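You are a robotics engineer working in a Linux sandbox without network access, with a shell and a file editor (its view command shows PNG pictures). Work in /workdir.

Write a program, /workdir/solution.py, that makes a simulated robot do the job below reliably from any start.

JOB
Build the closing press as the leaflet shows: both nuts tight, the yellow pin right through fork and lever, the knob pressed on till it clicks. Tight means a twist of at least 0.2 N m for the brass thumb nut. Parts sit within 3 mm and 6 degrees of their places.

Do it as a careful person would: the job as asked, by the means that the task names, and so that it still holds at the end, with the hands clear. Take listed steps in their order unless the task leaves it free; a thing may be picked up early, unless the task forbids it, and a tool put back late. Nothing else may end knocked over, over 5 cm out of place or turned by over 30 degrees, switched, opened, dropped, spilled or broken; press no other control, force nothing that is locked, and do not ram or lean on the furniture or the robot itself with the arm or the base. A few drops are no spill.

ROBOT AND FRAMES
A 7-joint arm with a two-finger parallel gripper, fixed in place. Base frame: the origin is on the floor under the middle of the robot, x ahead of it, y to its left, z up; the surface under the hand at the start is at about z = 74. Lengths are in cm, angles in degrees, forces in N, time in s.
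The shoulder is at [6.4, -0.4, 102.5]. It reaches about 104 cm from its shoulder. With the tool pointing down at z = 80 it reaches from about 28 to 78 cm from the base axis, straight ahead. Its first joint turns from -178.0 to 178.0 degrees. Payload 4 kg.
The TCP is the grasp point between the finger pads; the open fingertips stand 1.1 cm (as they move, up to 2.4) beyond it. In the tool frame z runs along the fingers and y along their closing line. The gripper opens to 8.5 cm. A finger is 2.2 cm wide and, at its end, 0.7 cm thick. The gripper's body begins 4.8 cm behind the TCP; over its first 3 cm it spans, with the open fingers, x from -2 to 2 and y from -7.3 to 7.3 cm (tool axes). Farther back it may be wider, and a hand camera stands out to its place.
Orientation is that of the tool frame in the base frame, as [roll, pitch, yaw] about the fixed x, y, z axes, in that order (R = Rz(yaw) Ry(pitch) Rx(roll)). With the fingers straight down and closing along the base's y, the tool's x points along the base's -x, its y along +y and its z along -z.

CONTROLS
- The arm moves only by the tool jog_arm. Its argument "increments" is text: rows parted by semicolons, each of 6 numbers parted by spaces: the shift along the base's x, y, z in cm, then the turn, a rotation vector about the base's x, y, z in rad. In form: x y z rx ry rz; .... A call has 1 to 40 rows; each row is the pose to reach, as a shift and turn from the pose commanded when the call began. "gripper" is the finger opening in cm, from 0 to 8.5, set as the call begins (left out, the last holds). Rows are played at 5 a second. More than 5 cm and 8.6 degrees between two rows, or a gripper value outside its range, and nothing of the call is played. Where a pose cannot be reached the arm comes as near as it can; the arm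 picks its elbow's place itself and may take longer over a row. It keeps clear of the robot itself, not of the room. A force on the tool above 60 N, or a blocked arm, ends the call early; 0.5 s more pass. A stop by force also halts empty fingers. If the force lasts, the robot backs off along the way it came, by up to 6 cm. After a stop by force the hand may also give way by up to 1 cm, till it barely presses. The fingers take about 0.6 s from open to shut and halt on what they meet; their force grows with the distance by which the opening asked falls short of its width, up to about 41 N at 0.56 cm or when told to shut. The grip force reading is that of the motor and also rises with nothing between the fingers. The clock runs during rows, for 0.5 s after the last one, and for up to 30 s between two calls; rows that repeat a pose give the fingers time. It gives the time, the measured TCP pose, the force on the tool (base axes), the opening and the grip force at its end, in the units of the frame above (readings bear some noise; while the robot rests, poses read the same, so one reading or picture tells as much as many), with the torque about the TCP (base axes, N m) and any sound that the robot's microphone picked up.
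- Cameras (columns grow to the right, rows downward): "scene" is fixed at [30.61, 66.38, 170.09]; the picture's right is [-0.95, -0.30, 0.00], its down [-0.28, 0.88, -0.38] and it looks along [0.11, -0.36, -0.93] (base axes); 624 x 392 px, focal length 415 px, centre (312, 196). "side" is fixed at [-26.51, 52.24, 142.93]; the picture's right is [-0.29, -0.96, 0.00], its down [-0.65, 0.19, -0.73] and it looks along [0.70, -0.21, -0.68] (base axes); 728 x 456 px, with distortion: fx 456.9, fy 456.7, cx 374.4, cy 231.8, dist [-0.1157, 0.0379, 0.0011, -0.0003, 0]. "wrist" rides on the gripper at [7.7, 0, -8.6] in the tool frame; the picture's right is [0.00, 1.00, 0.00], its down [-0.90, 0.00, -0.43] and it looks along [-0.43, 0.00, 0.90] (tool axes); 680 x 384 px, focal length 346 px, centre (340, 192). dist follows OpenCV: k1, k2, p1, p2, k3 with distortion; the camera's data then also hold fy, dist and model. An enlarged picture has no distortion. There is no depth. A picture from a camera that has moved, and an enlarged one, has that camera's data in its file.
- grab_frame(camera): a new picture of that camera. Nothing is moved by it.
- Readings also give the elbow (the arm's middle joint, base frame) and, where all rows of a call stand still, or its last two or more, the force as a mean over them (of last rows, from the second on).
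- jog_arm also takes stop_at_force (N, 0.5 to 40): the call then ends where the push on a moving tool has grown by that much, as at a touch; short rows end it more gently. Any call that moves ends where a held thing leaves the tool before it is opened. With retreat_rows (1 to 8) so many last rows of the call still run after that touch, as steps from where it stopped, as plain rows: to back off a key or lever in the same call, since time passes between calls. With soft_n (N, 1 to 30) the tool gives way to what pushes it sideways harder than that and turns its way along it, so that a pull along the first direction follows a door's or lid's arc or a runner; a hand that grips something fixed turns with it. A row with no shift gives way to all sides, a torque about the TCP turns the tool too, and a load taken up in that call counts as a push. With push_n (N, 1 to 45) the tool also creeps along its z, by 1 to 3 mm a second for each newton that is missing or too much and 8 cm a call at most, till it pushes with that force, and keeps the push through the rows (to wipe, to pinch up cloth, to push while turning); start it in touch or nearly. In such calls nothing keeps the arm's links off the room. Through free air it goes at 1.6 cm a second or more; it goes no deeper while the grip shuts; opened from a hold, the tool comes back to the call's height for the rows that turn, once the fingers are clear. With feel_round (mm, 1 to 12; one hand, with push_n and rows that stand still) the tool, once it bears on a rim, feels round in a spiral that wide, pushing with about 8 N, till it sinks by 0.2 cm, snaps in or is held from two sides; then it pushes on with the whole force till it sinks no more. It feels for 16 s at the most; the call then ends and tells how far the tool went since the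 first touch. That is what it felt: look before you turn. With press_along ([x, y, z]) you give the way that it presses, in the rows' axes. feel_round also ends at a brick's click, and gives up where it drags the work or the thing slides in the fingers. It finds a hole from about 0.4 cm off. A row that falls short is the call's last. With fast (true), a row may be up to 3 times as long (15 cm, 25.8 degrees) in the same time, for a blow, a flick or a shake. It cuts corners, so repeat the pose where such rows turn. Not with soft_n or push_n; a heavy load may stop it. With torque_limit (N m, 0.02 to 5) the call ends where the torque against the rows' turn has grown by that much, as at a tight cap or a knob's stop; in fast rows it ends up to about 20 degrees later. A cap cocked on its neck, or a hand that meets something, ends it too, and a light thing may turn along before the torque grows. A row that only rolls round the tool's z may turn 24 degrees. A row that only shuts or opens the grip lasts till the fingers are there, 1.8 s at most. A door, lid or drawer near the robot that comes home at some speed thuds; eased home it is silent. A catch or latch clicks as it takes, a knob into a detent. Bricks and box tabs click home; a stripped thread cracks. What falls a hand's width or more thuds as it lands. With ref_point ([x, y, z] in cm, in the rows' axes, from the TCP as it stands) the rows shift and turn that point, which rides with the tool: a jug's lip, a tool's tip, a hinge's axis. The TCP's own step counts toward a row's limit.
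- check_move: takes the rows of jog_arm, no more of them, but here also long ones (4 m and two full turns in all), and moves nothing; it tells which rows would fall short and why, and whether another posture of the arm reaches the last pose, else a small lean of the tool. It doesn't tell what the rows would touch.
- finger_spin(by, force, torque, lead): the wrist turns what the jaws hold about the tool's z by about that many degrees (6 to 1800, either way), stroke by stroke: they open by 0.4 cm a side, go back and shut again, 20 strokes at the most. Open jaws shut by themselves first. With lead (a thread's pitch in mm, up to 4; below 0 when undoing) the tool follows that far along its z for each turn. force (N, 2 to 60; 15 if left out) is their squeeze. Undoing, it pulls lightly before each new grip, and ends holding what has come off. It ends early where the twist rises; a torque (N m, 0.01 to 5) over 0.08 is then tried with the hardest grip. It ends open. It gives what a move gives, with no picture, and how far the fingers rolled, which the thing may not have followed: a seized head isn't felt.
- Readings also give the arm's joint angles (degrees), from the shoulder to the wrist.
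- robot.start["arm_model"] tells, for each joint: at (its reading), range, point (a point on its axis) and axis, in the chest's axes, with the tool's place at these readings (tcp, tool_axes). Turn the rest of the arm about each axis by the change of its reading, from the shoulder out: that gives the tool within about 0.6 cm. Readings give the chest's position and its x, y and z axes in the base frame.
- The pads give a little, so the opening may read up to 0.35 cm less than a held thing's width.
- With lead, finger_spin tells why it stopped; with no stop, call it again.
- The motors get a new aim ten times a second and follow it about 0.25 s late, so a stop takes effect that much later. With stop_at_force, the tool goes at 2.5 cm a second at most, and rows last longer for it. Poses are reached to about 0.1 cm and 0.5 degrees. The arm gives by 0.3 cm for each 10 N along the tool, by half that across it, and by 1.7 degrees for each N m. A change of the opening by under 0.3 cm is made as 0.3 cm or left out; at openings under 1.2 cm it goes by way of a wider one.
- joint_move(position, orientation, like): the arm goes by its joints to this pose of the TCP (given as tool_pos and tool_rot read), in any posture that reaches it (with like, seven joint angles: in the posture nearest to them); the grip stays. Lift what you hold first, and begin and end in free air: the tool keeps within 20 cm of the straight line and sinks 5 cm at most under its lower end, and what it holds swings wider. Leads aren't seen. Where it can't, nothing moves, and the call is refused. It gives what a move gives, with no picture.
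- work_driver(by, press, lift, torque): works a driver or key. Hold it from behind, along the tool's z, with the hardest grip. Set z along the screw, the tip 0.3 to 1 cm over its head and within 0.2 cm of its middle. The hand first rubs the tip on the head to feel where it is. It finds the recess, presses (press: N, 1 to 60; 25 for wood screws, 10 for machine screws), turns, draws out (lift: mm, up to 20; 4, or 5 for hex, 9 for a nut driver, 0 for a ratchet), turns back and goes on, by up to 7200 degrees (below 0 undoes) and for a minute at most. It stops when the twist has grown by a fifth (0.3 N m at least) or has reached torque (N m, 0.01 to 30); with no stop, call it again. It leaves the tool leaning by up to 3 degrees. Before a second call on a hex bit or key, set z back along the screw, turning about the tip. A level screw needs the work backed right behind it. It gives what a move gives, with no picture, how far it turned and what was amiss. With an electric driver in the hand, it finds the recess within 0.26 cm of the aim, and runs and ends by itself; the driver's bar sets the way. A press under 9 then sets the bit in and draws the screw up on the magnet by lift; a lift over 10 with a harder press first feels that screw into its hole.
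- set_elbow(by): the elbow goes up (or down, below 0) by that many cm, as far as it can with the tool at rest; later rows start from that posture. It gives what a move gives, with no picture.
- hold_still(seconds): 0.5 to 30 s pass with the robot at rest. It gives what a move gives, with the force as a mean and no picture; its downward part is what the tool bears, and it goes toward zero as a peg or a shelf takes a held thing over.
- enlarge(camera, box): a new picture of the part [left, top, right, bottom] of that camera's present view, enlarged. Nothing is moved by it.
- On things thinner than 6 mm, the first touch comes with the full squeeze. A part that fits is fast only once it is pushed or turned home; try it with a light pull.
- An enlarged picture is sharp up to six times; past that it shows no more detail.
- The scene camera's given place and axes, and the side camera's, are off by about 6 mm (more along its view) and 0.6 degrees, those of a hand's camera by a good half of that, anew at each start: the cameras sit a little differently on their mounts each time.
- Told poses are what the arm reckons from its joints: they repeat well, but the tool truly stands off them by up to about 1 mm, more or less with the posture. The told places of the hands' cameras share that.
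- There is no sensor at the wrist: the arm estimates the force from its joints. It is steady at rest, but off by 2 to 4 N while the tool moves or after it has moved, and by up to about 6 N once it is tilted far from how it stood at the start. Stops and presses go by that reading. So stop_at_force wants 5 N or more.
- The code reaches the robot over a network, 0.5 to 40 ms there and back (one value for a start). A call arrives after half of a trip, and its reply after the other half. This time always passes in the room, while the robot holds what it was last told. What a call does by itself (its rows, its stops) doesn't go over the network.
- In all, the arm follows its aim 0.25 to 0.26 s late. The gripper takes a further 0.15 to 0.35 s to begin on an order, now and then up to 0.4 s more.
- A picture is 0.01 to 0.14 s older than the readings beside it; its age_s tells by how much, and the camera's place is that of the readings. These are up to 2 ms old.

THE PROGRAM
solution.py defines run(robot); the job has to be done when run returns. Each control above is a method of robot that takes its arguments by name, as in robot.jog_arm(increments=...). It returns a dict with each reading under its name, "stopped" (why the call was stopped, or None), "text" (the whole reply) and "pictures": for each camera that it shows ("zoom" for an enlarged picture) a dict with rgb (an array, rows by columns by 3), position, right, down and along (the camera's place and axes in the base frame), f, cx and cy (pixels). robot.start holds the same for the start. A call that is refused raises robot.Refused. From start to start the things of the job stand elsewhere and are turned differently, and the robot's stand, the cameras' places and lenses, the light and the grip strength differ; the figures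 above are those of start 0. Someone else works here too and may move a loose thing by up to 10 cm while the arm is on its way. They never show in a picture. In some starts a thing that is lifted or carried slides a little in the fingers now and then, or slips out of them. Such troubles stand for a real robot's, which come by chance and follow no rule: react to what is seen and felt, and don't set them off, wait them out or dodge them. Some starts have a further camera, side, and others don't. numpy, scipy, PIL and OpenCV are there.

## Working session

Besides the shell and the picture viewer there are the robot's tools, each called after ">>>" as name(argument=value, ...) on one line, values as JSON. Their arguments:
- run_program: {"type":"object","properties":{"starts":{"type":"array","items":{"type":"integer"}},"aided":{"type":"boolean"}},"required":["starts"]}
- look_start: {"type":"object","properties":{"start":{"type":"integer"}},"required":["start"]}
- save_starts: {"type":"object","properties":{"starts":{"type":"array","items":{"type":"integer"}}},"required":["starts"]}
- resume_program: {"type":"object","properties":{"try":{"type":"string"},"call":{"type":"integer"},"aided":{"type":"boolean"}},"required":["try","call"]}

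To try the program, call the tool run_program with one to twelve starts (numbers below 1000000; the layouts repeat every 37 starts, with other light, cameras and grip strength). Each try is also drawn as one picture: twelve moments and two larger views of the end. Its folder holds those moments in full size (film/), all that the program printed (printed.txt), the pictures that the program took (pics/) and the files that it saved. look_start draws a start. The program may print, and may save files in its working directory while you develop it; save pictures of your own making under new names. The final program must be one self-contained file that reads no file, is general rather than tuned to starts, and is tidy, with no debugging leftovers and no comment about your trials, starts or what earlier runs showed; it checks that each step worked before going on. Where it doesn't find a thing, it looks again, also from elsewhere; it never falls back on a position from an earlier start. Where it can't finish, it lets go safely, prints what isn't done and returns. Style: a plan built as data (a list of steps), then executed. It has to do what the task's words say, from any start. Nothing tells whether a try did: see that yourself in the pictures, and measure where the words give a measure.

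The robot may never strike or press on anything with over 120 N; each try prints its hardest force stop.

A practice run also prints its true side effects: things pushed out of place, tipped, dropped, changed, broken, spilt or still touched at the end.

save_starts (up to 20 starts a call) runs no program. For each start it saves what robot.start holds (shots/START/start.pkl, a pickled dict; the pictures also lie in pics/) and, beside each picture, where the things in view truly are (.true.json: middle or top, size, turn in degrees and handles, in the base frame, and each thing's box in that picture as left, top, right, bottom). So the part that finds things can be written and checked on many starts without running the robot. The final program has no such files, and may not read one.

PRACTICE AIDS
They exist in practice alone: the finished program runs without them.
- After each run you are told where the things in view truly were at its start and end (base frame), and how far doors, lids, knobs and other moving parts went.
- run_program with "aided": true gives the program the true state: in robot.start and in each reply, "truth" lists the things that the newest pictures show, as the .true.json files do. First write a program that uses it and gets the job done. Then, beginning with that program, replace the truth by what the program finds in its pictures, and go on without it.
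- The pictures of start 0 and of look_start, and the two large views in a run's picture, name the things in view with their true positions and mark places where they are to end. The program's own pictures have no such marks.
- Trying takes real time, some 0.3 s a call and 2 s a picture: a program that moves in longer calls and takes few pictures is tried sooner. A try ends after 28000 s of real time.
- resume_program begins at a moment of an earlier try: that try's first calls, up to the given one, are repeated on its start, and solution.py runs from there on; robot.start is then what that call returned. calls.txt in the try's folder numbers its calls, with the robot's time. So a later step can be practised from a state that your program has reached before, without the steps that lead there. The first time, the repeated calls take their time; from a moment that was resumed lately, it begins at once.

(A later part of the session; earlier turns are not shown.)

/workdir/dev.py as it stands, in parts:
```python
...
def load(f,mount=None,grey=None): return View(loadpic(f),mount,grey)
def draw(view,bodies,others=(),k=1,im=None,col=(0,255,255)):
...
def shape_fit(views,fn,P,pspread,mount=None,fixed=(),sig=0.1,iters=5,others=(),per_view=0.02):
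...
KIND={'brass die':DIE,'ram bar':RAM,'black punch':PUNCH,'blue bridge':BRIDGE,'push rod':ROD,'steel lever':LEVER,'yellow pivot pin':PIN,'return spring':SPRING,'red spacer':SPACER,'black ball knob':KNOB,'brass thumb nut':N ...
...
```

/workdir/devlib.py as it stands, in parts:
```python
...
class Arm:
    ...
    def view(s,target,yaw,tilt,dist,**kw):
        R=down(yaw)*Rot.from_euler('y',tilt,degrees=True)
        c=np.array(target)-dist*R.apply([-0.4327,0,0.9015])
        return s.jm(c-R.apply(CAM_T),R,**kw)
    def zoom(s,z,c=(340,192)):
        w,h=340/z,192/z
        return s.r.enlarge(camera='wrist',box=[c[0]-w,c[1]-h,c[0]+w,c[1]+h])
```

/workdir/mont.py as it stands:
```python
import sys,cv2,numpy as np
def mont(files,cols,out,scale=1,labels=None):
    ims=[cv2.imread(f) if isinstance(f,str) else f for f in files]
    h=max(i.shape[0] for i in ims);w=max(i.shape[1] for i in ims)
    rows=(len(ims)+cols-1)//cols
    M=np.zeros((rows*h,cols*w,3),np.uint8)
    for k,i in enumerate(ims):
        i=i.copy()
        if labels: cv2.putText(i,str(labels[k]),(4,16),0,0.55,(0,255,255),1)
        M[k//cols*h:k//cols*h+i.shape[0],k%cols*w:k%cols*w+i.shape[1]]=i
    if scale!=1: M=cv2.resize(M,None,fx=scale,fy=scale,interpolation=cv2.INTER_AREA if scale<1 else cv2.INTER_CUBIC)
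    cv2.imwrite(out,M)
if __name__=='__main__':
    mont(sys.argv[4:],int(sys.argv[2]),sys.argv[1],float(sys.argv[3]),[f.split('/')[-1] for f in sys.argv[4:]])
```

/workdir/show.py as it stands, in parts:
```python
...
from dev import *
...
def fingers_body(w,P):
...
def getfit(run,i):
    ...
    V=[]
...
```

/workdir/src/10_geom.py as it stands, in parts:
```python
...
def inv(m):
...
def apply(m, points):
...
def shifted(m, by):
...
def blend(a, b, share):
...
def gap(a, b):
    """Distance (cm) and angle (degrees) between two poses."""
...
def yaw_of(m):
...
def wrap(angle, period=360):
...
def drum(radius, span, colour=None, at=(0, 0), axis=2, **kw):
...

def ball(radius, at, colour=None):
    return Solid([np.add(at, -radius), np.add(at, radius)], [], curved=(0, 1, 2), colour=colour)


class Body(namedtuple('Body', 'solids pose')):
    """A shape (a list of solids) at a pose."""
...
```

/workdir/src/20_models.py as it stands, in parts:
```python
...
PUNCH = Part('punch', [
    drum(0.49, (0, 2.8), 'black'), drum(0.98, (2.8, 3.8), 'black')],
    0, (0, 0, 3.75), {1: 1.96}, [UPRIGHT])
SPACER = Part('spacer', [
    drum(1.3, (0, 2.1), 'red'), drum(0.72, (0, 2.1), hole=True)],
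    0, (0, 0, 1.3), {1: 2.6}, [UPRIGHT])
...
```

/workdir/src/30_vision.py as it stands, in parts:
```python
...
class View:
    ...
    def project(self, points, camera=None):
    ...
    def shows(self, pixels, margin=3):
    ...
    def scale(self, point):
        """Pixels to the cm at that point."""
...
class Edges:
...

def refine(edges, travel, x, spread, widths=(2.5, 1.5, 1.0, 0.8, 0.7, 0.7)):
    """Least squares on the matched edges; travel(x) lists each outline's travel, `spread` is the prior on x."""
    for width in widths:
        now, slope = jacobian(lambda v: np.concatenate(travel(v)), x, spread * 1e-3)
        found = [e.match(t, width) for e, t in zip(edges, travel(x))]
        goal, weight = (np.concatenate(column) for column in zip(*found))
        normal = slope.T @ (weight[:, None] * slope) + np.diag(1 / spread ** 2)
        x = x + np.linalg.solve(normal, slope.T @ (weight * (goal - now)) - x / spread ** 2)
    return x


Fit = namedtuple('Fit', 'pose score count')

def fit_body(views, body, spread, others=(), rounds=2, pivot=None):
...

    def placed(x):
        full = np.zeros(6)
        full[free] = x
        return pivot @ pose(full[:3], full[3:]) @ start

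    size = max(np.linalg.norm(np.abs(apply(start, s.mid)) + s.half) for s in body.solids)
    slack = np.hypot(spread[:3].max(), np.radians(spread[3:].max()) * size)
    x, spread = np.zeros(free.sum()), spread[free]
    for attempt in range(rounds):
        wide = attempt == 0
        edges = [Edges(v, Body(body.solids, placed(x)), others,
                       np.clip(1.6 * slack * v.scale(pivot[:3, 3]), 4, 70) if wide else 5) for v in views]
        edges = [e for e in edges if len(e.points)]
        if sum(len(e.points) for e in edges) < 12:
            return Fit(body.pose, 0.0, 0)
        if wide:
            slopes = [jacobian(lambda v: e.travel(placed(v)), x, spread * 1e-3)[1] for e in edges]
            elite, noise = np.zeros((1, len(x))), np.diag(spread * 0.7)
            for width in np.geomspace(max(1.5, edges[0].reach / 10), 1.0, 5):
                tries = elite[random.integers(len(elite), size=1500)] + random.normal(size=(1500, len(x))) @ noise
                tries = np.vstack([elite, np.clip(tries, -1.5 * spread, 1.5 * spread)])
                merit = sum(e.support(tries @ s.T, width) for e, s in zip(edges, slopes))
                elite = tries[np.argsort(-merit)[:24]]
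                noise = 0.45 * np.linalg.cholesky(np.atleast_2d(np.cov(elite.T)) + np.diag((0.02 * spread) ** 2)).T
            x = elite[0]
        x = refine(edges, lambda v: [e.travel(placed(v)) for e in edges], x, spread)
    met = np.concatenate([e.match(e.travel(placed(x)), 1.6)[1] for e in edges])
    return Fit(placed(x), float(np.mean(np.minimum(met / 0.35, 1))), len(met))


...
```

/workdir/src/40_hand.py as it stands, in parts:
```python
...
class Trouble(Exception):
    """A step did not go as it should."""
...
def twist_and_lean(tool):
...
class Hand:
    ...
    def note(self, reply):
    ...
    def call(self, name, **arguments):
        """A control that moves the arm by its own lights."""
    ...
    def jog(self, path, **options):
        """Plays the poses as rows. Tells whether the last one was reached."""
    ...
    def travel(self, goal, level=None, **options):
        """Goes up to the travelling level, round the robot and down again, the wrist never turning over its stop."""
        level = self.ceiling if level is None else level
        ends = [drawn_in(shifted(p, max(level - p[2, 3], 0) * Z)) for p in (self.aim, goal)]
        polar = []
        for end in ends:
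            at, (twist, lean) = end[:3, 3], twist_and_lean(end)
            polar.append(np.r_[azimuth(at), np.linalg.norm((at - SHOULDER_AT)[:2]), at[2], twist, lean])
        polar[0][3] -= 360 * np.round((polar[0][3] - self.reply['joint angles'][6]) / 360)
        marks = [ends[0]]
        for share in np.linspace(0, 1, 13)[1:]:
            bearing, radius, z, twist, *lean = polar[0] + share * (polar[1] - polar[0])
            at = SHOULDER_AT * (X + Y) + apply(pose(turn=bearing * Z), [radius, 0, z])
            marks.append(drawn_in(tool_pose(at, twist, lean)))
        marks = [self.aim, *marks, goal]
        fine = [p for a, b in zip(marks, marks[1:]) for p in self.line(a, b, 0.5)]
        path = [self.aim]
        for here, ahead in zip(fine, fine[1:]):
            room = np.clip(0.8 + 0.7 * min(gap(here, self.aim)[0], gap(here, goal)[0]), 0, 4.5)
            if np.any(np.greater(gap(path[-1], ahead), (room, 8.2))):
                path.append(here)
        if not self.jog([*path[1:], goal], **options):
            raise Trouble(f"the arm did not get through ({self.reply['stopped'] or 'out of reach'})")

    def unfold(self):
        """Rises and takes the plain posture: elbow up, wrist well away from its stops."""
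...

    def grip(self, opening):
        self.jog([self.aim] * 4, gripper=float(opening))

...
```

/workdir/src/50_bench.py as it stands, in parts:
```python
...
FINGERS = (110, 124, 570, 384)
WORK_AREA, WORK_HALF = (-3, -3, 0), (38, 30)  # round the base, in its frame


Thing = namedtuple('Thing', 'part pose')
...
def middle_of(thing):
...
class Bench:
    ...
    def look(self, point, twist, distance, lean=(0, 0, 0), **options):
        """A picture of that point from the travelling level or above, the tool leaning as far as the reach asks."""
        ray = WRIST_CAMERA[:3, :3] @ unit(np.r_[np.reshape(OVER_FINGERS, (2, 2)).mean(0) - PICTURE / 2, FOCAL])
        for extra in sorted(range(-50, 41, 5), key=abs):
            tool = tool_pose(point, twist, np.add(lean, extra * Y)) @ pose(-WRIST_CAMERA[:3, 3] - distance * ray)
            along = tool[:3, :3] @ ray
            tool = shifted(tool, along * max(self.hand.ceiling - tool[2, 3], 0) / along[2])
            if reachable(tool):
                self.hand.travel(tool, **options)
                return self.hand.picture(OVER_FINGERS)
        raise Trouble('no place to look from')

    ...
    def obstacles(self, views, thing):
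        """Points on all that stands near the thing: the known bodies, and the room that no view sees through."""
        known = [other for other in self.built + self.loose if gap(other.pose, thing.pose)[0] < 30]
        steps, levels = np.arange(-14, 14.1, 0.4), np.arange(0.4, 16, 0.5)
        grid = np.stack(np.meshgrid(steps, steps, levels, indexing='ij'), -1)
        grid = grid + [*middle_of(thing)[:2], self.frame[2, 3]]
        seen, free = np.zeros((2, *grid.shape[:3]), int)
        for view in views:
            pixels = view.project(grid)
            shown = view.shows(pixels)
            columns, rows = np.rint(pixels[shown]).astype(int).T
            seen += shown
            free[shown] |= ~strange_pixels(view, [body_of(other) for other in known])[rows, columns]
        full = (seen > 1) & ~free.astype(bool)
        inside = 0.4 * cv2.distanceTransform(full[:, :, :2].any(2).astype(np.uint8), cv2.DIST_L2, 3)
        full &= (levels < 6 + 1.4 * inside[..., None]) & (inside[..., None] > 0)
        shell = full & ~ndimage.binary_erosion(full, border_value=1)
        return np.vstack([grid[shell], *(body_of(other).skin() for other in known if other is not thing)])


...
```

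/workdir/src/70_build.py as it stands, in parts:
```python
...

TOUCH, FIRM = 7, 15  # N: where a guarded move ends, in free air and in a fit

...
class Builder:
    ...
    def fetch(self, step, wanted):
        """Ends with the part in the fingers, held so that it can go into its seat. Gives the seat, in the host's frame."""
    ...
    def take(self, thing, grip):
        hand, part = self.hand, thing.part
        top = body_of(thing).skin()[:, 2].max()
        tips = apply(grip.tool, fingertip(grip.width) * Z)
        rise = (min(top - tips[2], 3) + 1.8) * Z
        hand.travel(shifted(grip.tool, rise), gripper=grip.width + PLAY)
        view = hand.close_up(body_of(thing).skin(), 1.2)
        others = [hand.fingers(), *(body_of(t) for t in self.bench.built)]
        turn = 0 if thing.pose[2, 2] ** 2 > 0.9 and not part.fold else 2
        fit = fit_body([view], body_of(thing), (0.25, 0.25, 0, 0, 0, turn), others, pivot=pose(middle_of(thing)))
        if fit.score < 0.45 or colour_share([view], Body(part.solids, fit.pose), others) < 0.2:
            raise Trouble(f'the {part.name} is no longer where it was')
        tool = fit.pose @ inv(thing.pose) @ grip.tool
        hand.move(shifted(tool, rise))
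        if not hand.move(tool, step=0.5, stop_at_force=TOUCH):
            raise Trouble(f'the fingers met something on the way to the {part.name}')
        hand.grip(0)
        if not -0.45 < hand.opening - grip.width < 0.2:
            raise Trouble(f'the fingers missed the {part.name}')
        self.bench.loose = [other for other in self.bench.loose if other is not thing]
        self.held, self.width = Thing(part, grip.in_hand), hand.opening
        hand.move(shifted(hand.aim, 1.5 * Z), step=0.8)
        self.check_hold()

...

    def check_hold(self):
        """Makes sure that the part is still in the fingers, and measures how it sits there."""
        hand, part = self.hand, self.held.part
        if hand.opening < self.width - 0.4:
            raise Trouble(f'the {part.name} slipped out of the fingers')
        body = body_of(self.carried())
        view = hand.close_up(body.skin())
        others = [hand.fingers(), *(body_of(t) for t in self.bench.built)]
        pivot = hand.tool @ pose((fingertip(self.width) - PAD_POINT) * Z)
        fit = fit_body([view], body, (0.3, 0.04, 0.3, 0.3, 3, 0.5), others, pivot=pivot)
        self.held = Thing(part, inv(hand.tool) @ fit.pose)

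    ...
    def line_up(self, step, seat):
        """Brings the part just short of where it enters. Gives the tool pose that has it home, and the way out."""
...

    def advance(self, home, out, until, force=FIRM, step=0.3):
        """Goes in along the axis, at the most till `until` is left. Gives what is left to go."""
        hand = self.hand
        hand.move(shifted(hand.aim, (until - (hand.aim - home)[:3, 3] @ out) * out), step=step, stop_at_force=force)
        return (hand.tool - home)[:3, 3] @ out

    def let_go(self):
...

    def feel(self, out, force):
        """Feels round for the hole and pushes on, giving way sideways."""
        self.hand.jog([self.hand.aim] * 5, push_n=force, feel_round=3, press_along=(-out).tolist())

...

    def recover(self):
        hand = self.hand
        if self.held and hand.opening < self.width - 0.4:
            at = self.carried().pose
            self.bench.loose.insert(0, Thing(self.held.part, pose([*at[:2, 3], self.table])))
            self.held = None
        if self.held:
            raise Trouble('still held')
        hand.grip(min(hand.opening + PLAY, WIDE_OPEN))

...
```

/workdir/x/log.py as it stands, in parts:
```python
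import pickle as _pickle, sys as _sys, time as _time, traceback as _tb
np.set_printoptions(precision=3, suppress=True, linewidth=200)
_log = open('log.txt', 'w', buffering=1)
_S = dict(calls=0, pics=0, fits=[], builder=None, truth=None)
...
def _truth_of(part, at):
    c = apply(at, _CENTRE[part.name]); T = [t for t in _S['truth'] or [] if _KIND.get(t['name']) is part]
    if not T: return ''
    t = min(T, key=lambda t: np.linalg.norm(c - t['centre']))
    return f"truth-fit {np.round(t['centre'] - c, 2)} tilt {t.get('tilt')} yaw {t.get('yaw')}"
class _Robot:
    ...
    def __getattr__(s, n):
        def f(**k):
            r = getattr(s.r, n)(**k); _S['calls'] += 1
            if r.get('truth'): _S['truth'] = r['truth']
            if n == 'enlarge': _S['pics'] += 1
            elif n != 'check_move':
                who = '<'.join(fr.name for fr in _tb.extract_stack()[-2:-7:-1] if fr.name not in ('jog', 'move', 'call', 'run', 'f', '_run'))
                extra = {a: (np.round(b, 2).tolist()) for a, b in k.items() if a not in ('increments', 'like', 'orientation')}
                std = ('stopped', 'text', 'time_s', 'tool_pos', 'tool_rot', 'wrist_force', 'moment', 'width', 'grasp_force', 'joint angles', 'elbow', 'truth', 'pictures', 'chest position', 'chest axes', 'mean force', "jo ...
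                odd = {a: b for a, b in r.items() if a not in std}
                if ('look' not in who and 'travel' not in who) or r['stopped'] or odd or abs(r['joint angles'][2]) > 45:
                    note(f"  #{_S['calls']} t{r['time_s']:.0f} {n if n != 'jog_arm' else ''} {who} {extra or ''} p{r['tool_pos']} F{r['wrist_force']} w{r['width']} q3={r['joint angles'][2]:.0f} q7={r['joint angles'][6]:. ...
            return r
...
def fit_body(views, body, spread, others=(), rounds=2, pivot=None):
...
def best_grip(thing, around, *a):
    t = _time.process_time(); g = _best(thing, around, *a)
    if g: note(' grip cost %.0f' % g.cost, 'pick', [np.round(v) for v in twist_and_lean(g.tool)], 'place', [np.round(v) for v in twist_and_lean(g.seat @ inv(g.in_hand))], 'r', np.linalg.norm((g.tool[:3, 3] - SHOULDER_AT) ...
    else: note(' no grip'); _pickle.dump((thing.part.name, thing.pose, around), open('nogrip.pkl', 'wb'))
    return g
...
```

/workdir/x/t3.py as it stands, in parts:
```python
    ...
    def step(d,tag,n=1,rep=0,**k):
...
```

```bash
cd /workdir && python3 show.py 016_start3 26 27 28 8 9 10 32 33 34
```

```text
(no output)
```

View /workdir/v/a.png

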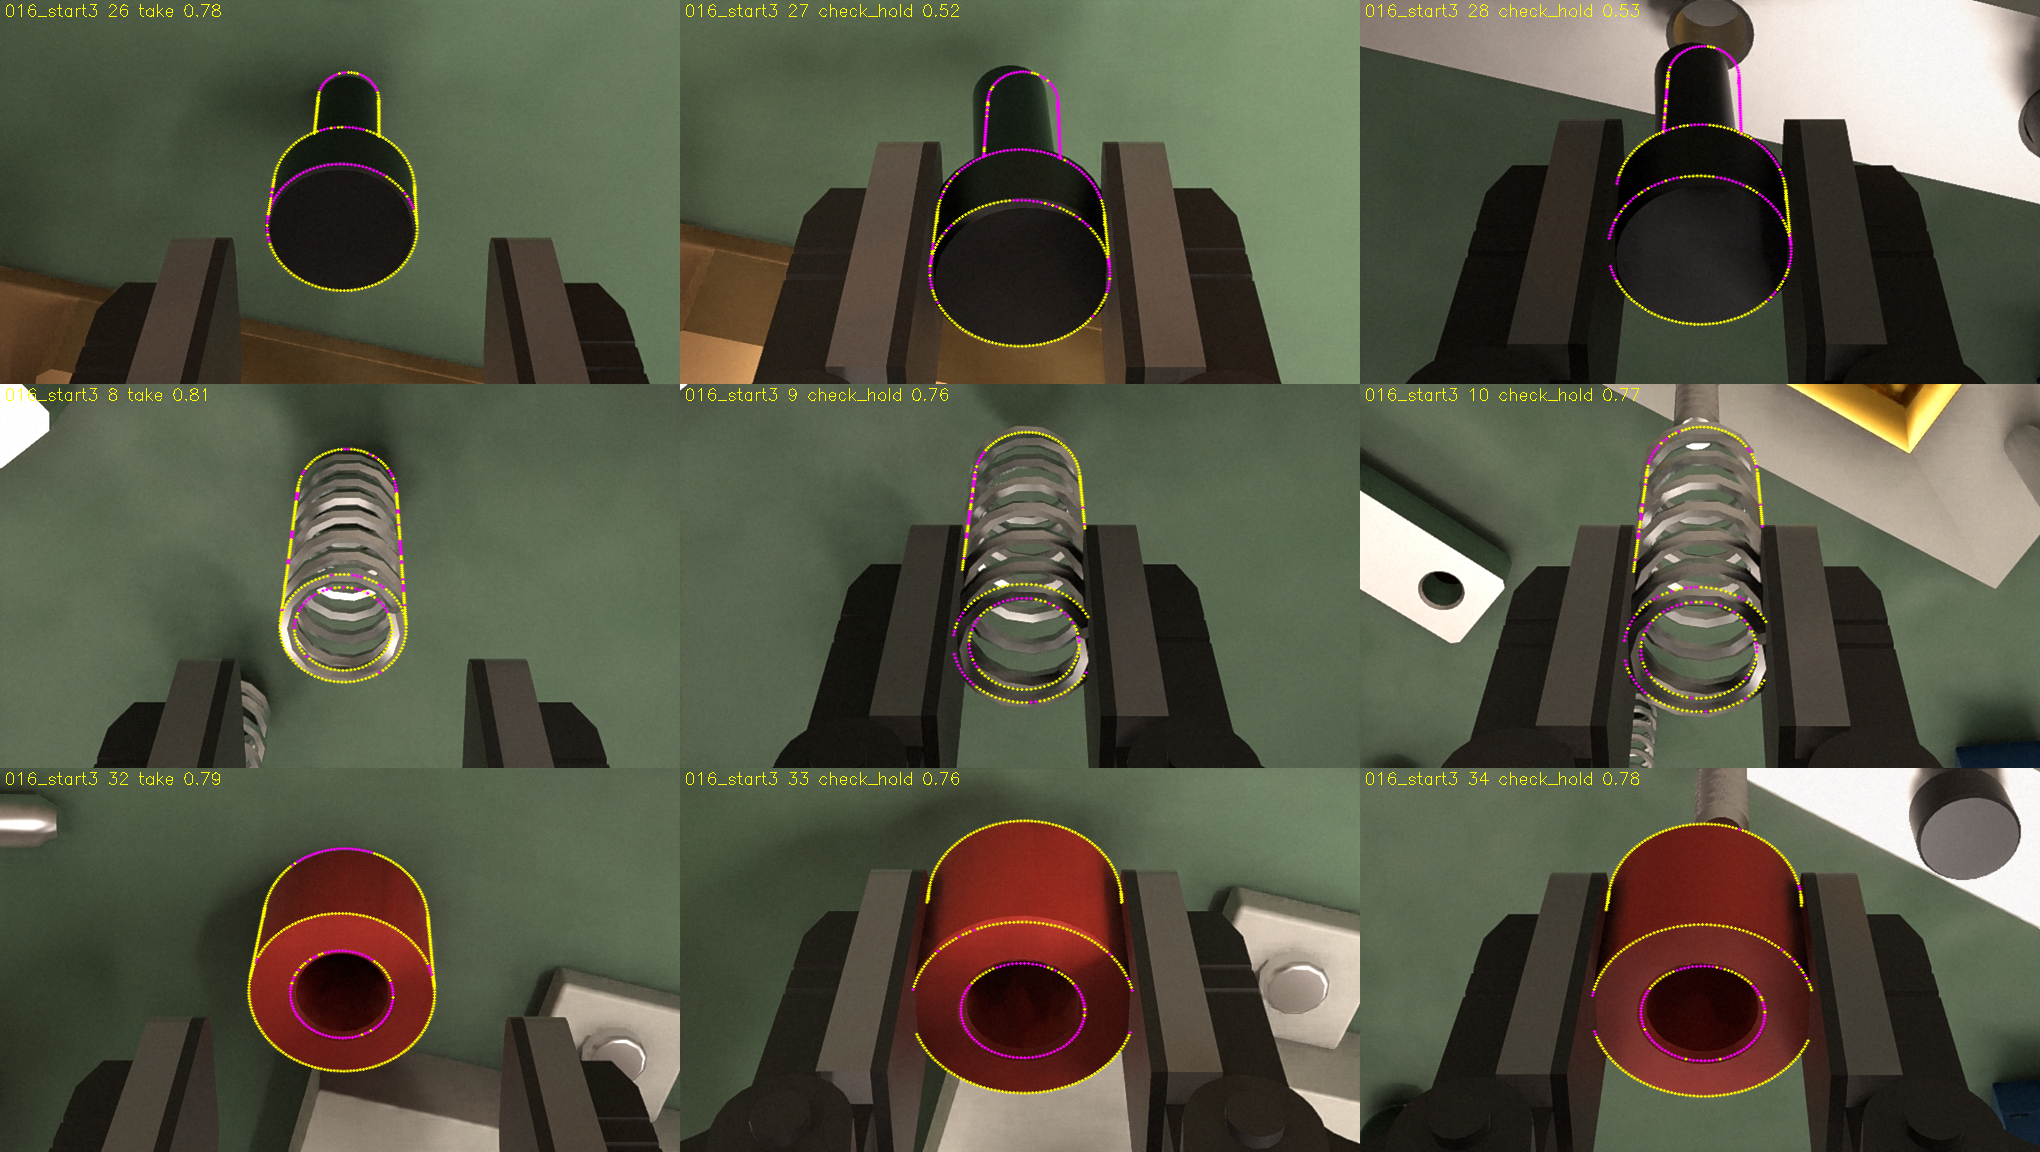

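```bash
cd /workdir && cat > t_ng.py <<'E'
from show import *
run=sys.argv[1]; i=int(sys.argv[2])
name,P,around=pickle.load(open(f'runs/{run}/nogrip.pkl','rb'))
f,V,O,part=getfit(run,i)
ims=[]
for v in V:
    im=v.rgb[:,:,::-1].copy()
    ims.append(im.copy())
for v in V:
    im=v.rgb[:,:,::-1].copy()
    for p,z in zip(v.project(around),around[:,2]):
        if v.shows(p): cv2.circle(im,tuple(np.rint(p).astype(int).tolist()),0,(0,int(min(255,(z-74)*25)),255),-1)
    ims.append(im)
mont(ims,3,'v/a.png',1)
E
python3 t_ng.py 016_start7 30
```

```text
(no output)
```

View /workdir/v/a.png

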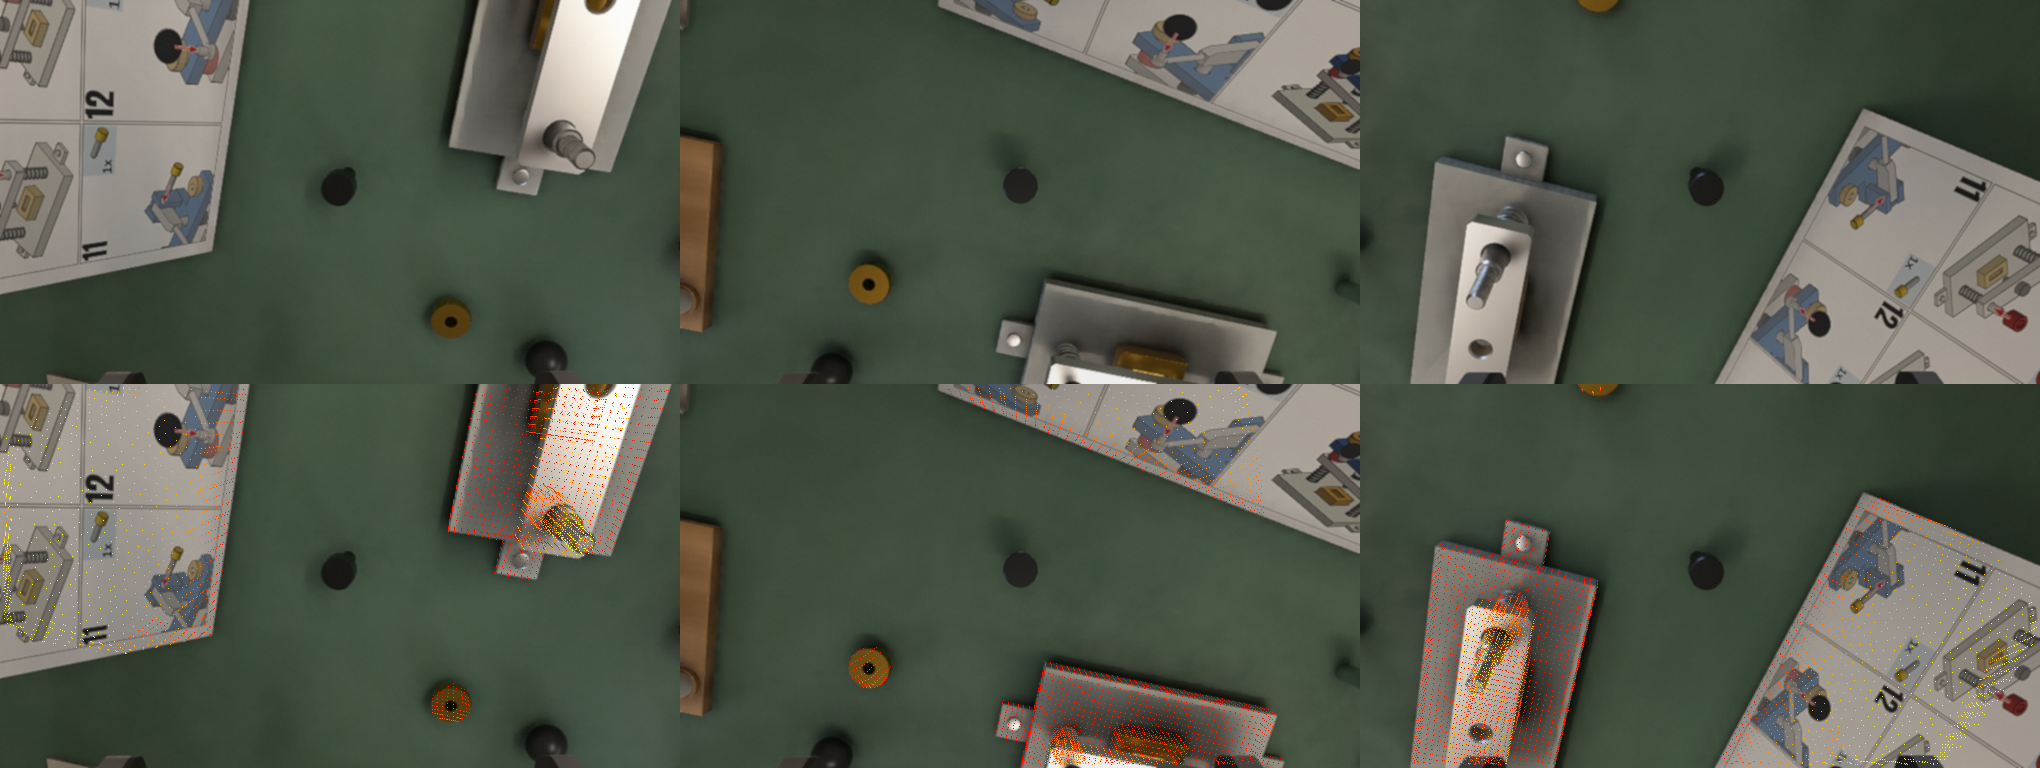

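```bash
cd /workdir && python3 - <<'E'
from dev import *
L=pickle.load(open('layouts.pkl','rb'))
seen={}
for s,(B,T) in sorted(L.items()):
    for t in T:
        if t['name'] not in KIND:
            seen.setdefault(t['name'],[]).append((s,apply(inv(B),t['centre']).round(1),t.get('size'),round(wrap(t['yaw']-yaw_of(B))),t.get('tilt')))
for k,v in seen.items():
    a=np.array([x[1] for x in v]); print(k,len(v),a.min(0),a.max(0),v[0][2],v[-1][2],'yaw',min(x[3] for x in v),max(x[3] for x in v),set(x[4] for x in v))
print([t for t in L[3][1] if t['name']=='leaflet'])
E
python3 - <<'E'
import glob,sys
sys.path.insert(0,'/workdir')
from mont import mont
fs=[sorted(glob.glob(f'/workdir/runs/011_start{s}/pics/*zoom.png'))[k] for s in (0,7,8,16,23,33) for k in (0,)]
mont(fs,3,'/workdir/v/a.png',1)
E
```

```text
pin rack 22 [15.9  1.2  1.1] [21.3  4.4  1.1] [4.0, 12.4, 2.3] [4.0, 12.4, 2.3] yaw -1 15 {0}
leaflet 3 [-5.7 25.  13.3] [ 0.5 29.5 13.3] [42.0, 19.3, 26.5] [42.0, 19.3, 26.5] yaw -4 4 {0}
grey outlet spout 7 [-35.7  -2.1   4.3] [-33.5  -0.5   4.3] [8.7, 2.2, 4.9] [8.7, 2.2, 4.9] yaw -1 1 {0}
red catch cup 10 [-35.8 -13.7   2.4] [-33.7 -11.4   2.4] [4.8, 4.8, 4.8] [4.8, 4.8, 4.8] yaw -1 1 {0}
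white thumb nut 3 [-43.4 -18.7   0.7] [-42.1 -16.9   0.7] [2.5, 2.4, 1.5] [2.5, 2.4, 1.5] yaw 0 1 {0}
[{'name': 'leaflet', 'centre': [77.1, 21.0, 87.3], 'size': [42.0, 19.3, 26.5], 'yaw': -94.0, 'tilt': 0, 'foot_top_z': [74.0, 100.5], 'box': [139, 100, 318, 300]}]
```

View /workdir/v/a.png

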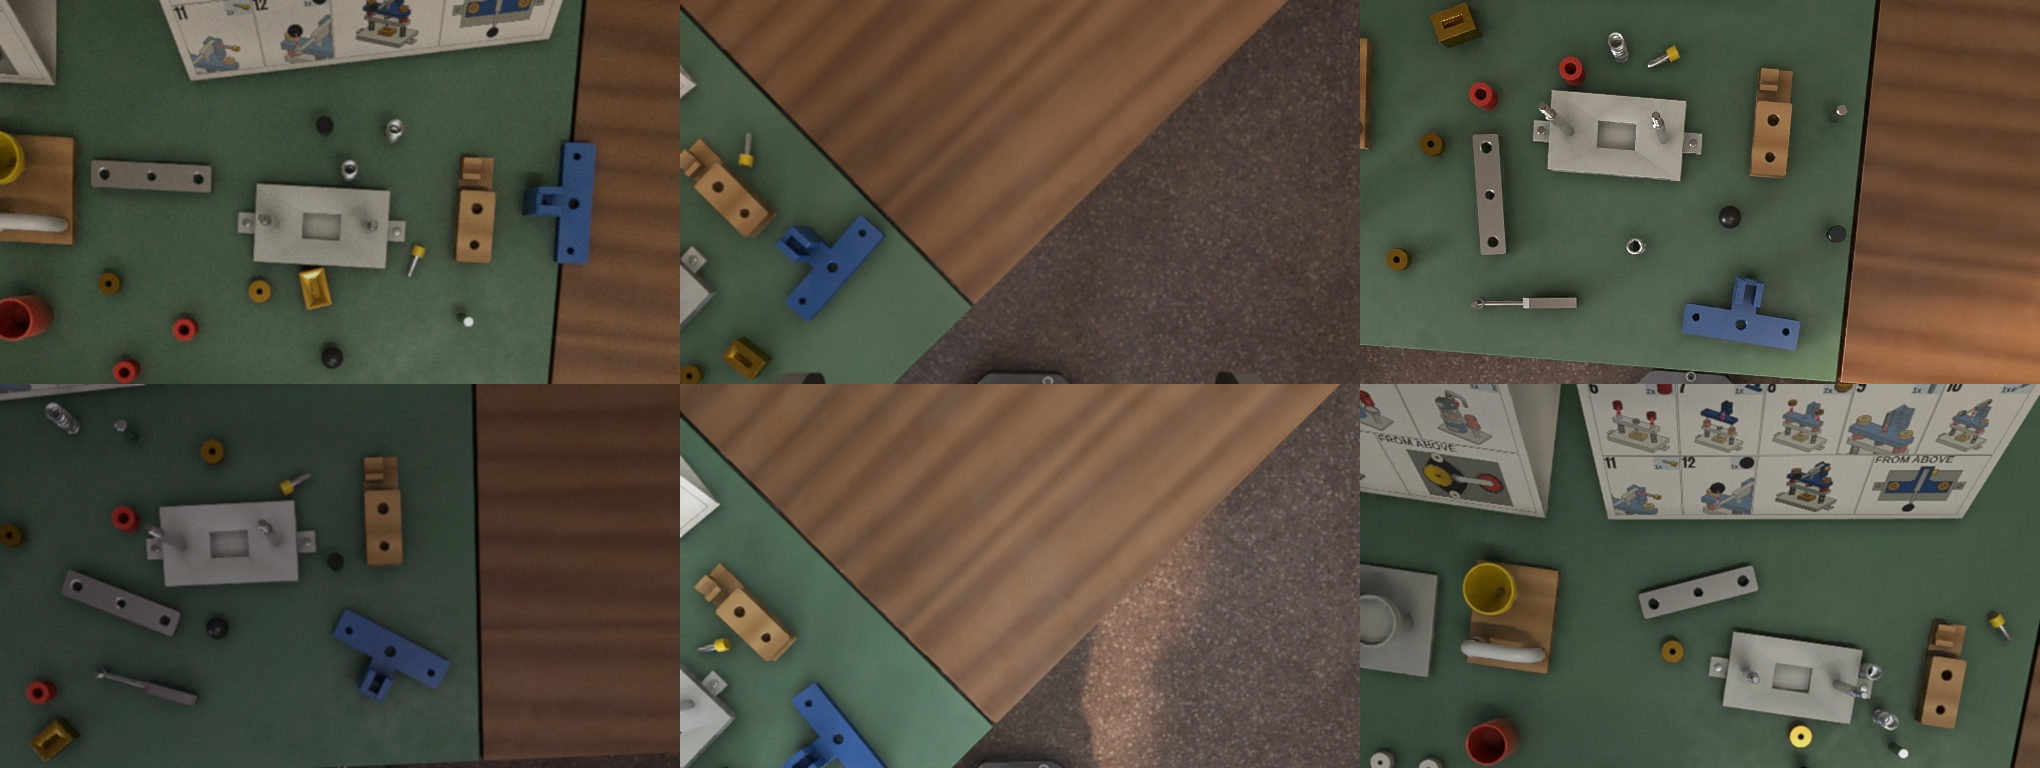

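```bash
cd /workdir && python3 - <<'E'
s=open('src/10_geom.py').read()
s=s.replace('''def ball(''','''def bevelled(radius, span, colour=None, bevel=0.06, **kw):
    low, high = span
    return [drum(radius, (low + bevel, high - bevel), colour, **kw), drum(radius - bevel, span, colour, **kw)]


def ball(''')
open('src/10_geom.py','w').write(s)
E
cat > t_sh.py <<'E'
from show import *
def sp(r=1.3,c=0.06,h=2.1,b=0.66,bc=0.75): return [*bevelled(r,(0,h),bevel=c),drum(b,(0,h-(bc-b)),hole=True),drum(bc,(0,h),hole=True)]
def pu(r=1.0,c=0.06,rs=0.5,cs=0.06,h0=2.8,h=3.8): return [*bevelled(r,(h0,h),bevel=c),*bevelled(rs,(0,h0+0.2),bevel=cs)]
ims=[]
for fn,idx,fx in ((sp,(32,33,34,38,39,40),('h',)),(pu,(26,27,28),('h',))):
    for i in idx:
        f,V,O,part=getfit('016_start3',i)
        P=fit_body(V,Body(fn(),f['fit'][0]),(.1,.1,.1,3,3,0) if fn is pu and i>26 else (.1,.1,.1,0,0,0),O).pose
        S,P=shape_fit(V,fn,P,(.1,.1,.03,.5,.5,0),fixed=fx,sig=0.03,others=O,per_view=0)
        ims.append(draw(V[0],[Body(S,P)],O))
mont(ims,3,'v/a.png')
E
python3 t_sh.py
```

```text
{'r': 1.304, 'c': 0.004, 'b': 0.66, 'bc': 0.75}  pose [55.49   5.735 73.959] [  0.09    0.767 -89.638]
{'r': 1.293, 'c': 0.042, 'b': 0.66, 'bc': 0.745}  pose [55.262  5.567 75.619] [ -0.028  -0.114 105.093]
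{'r': 1.279, 'c': 0.004, 'b': 0.66, 'bc': 0.749}  pose [50.596 21.017 87.899] [  -1.704    0.151 -149.891]
{'r': 1.299, 'c': 0.04, 'b': 0.66, 'bc': 0.745}  pose [62.106 11.067 74.049] [ -0.011  -0.093 -89.641]
{'r': 1.274, 'c': 0.04, 'b': 0.66, 'bc': 0.733}  pose [61.912 11.03  75.723] [ -0.009  -0.248 -29.997]
{'r': 1.278, 'c': 0.035, 'b': 0.66, 'bc': 0.738}  pose [50.717  9.942 88.093] [  -0.204   -0.14  -179.395]
{'r': 1.003, 'c': 0.072, 'rs': 0.491, 'cs': 0.053, 'h0': 2.725}  pose [52.113 -9.066 73.945] [ -0.122   0.109 -89.641]
{'r': 1.02, 'c': 0.074, 'rs': 0.507, 'cs': 0.002, 'h0': 2.711}  pose [52.021 -8.893 75.343] [ -2.593  -3.231 105.062]
{'r': 1.004, 'c': 0.07, 'rs': 0.502, 'cs': 0.001, 'h0': 2.707}  pose [50.724 15.66  82.44 ] [   0.469    5.223 -164.602]
```

View /workdir/v/a.png

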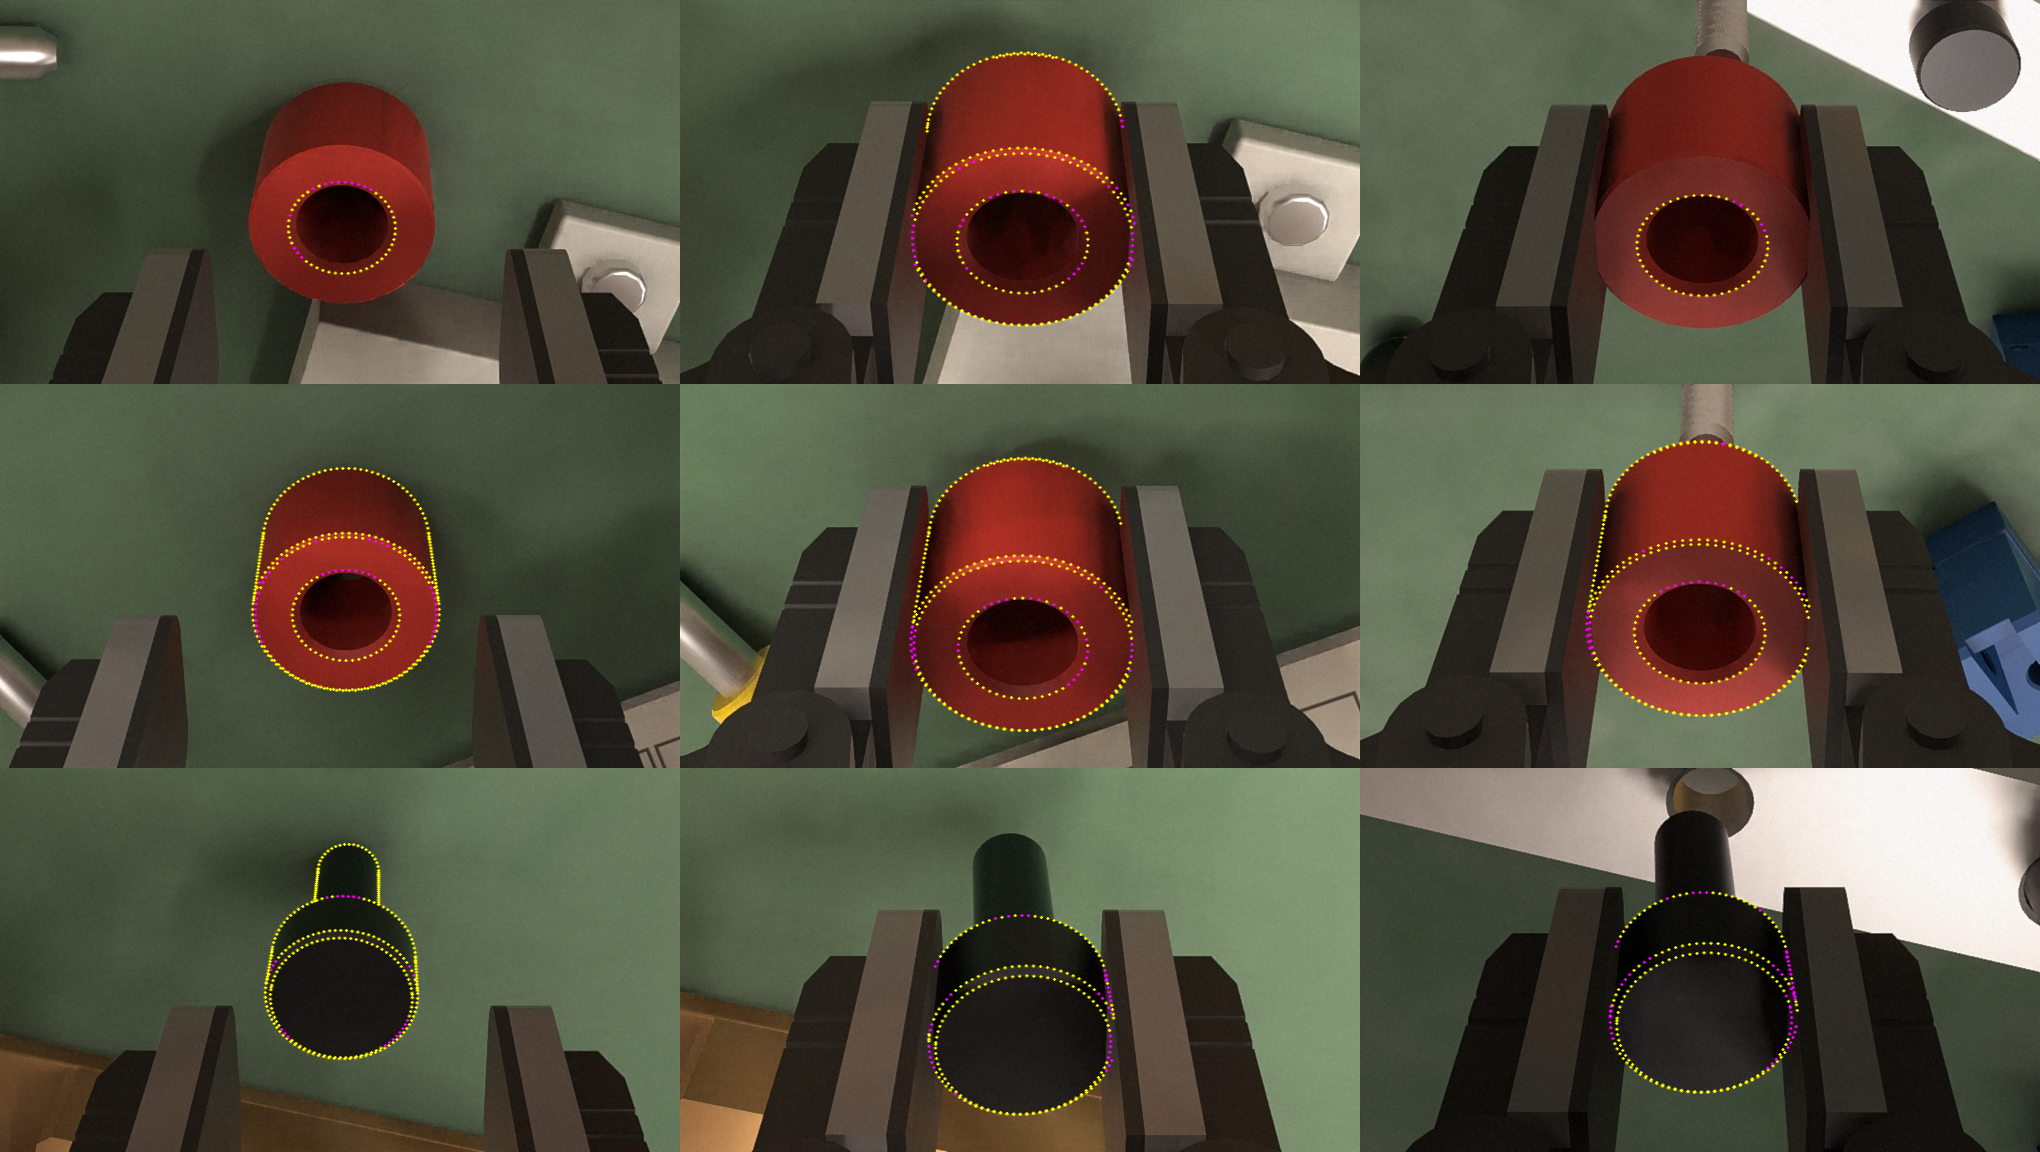

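```bash
cd /workdir && python3 - <<'E'
def sub(f,a,b,n=1):
    s=open(f).read(); assert s.count(a)>=1,(f,a); open(f,'w').write(s.replace(a,b) if n==0 else s.replace(a,b,n))
m='src/20_models.py'
sub(m,"drum(0.49, (0, 2.8), 'black'), drum(0.98, (2.8, 3.8), 'black')]","drum(0.5, (0.05, 2.8), 'black'), drum(1.0, (2.8, 3.73), 'black'), drum(0.93, (3.7, 3.8), 'black')]")
sub(m,"0, (0, 0, 3.75), {1: 1.96}","0, (0, 0, 3.7), {1: 2.0}")
sub(m,"drum(1.3, (0, 2.1), 'red'), drum(0.72, (0, 2.1), hole=True)]","*bevelled(1.3, (0, 2.1), 'red', 0.04), drum(0.745, (0, 2.1), hole=True)]")
v='src/30_vision.py'
sub(v,'''def refine(edges, travel, x, spread, widths=(2.5, 1.5, 1.0, 0.8, 0.7, 0.7)):
    """Least squares on the matched edges; travel(x) lists each outline's travel, `spread` is the prior on x."""''',
'''def refine(edges, travel, x, spread, widths=(2.5, 1.5, 1.0, 0.8, 0.7, 0.7), trust=1.0):
    """Least squares on the matched edges; travel(x) lists each outline's travel, `spread` is the prior on x."""''')
sub(v,'''        normal = slope.T @ (weight''','''        weight = weight * trust
        normal = slope.T @ (weight''')
sub(v,'''        x = refine(edges, lambda v: [e.travel(placed(v)) for e in edges], x, spread)''',
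'''        trust = min(30 / np.mean([len(e.points) for e in edges]), 1) / max(SHAPE_ERROR * scale, 1) ** 2
        x = refine(edges, lambda v: [e.travel(placed(v)) for e in edges], x, spread, trust=trust)''')
sub(v,'''    x, spread = np.zeros(free.sum()), spread[free]
''','''    scale = max(view.scale(pivot[:3, 3]) for view in views)
    x, spread = np.zeros(free.sum()), spread[free]
''')
sub(v,"Fit = namedtuple(","SHAPE_ERROR = 0.02  # cm: how well the shapes are known\nFit = namedtuple(")
h='src/40_hand.py'
sub(h,'''            raise Trouble(f"the arm did not get through ({self.reply['stopped'] or 'out of reach'})")
''','''            raise Trouble(f"the arm did not get through ({self.reply['stopped'] or 'out of reach'})")
        self.aim = blend(self.aim, self.tool, 0.3 if np.all(np.less(gap(self.aim, self.tool), (0.2, 0.8))) else 1)
''')
sub(h,'''    def grip(self''','''    def lift_elbow(self):
        if abs(self.reply['joint angles'][2]) > 30:
            self.call('set_elbow', by=10)

    def bear(self, way, force, rows, **options):
        """Pushes that way with a steady force while the tool is free to give."""
        self.jog([self.aim] * rows, push_n=force, press_along=way.tolist(), **options)
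        self.aim = self.tool if self.reply['stopped'] else shifted(self.tool, 0.03 * force * way)

    def grip(self''')
b='src/50_bench.py'
sub(b,'''                self.hand.travel(tool, **options)
''','''                self.hand.travel(tool, **options)
                self.hand.lift_elbow()
''')
sub(b,'''        grid = grid + [*middle_of(thing)[:2], self.frame[2, 3]]
''','''        local = grid + apply(inv(self.frame), middle_of(thing)) * (X + Y)
        grid = apply(self.frame, local)
''')
sub(b,'''        inside = 0.4 * cv2.distanceTransform(full[:, :, :2].any(2).astype(np.uint8), cv2.DIST_L2, 3)
        full &= (levels < 6 + 1.4 * inside[..., None]) & (inside[..., None] > 0)
''','''        foot = full[:, :, :2].any(2)
        inside = 0.4 * cv2.distanceTransform(foot.astype(np.uint8), cv2.DIST_L2, 3)
        behind = steps - np.maximum.accumulate(np.where(free[:, :, :2].all(2), steps, -20), axis=1)
        tallest = np.where(local[:, :, 0, 1] > LEAFLETS_FROM, 1 + LEAFLET_SLOPE * behind, 6 + 1.4 * inside)
        full &= levels < (tallest * foot)[..., None]
''')
sub(b,'''# round the base, in its frame
''','''# round the base, in its frame
LEAFLETS_FROM, LEAFLET_SLOPE = 11, 2.05  # what stands that far behind the base is a leaflet, leaning back
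''')
u='src/70_build.py'
s=open(u).read()
a=s.index("        fit = fit_body([view], body, (0.3, 0.04"); e=s.index("        self.held = Thing(part, inv(hand.tool)")
s=s[:a]+'''        fit, slid = (fit_body([view], body, spread, others, pivot=pivot)
                     for spread in (expected, (0.4, 0.04, 0.4, 5, 10, 3)))
        fit = slid if slid.score > fit.score + 0.08 else fit
'''+s[e:]
s=s.replace("def check_hold(self):","def check_hold(self, expected=(0.02, 0.02, 0.02, 0.3, 0.3, 0.3)):")
s=s.replace("step=0.8)\n        self.check_hold()","step=0.8)\n        self.check_hold((0.15, 0.04, 0.04, 1.5, 0.8, 1))")
a=s.index("    def feel("); e=s.index("    def recover(")
s=s[:a]+'''    def work_in(self, step, home, out, until):
        """Goes in till `until` is left, feeling its way where the part catches. Gives what is left to go."""
        left = self.advance(home, out, until - 0.15)
        for _ in range(3):
            note('left', left)
            if left < until + 0.15:
                break
            if left > step.entry - 0.6:
                self.hand.bear(-out, 8, 5, feel_round=3)
            else:
                self.hand.bear(-out, 10, 4, soft_n=2)
            left = self.advance(home, out, until - 0.15, FIRM)
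        return left

    def slide_in(self, step, seat):
        home, out = self.line_up(step, seat)
        if self.work_in(step, home, out, step.drop) > step.drop + 0.4:
            raise Trouble(f'the {step.part.name} stuck')
        self.let_go()

'''+s[e:]
s=s.replace("force=FIRM, step=0.3","force=TOUCH, step=0.25").replace("TOUCH, FIRM = 7, 15","TOUCH, FIRM = 7, 12")
open(u,'w').write(s)
l='x/log.py'
sub(l,'''    return f"truth-fit {np.round(t['centre'] - c, 2)} tilt {t.get('tilt')} yaw {t.get('yaw')}"''','''    T = _S['builder'].hand.tool
    if _sys._getframe(2).f_code.co_name == '<genexpr>': return f"inhand err {T[:3, :3].T @ (t['centre'] - c)} at {apply(inv(T), t['centre']).round(2)} tilt {t.get('tilt')}"
    return f"truth-fit {np.round(t['centre'] - c, 2)} tilt {t.get('tilt')} yaw {t.get('yaw')}"''')
sub(l,"np.set_printoptions(precision=3","np.set_printoptions(precision=2")
sub(l,"odd = {a: b for a, b in r.items() if a not in std}","odd = {a: b for a, b in r.items() if a not in std and not a.startswith('stopped in')}")
sub(l,'''[np.round(v) for v in twist_and_lean(g.tool)], 'place', [np.round(v) for v in twist_and_lean(g.seat @ inv(g.in_hand))]''','''np.hstack(twist_and_lean(g.tool))[:3].round(), 'place', np.hstack(twist_and_lean(g.seat @ inv(g.in_hand)))[:3].round()''')
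E
cat > lg.sh <<'E'
#!/bin/bash
# lg.sh RUN [pattern]: the log without the routine moves
grep -v "take<fetch[^s]*$\|#.* line_up<\|let_go<\|travel<look\|#.* take<fetch\|grip<take" /workdir/runs/$1/log.txt | sed 's/<do_step//g; s/stop_at_force/saf/; s/; the commanded pose is now the measured one//' | cut -c1-${2:-210}
E
chmod +x lg.sh; ./build.sh x/log.py
```

```text
1328 solution.py
```

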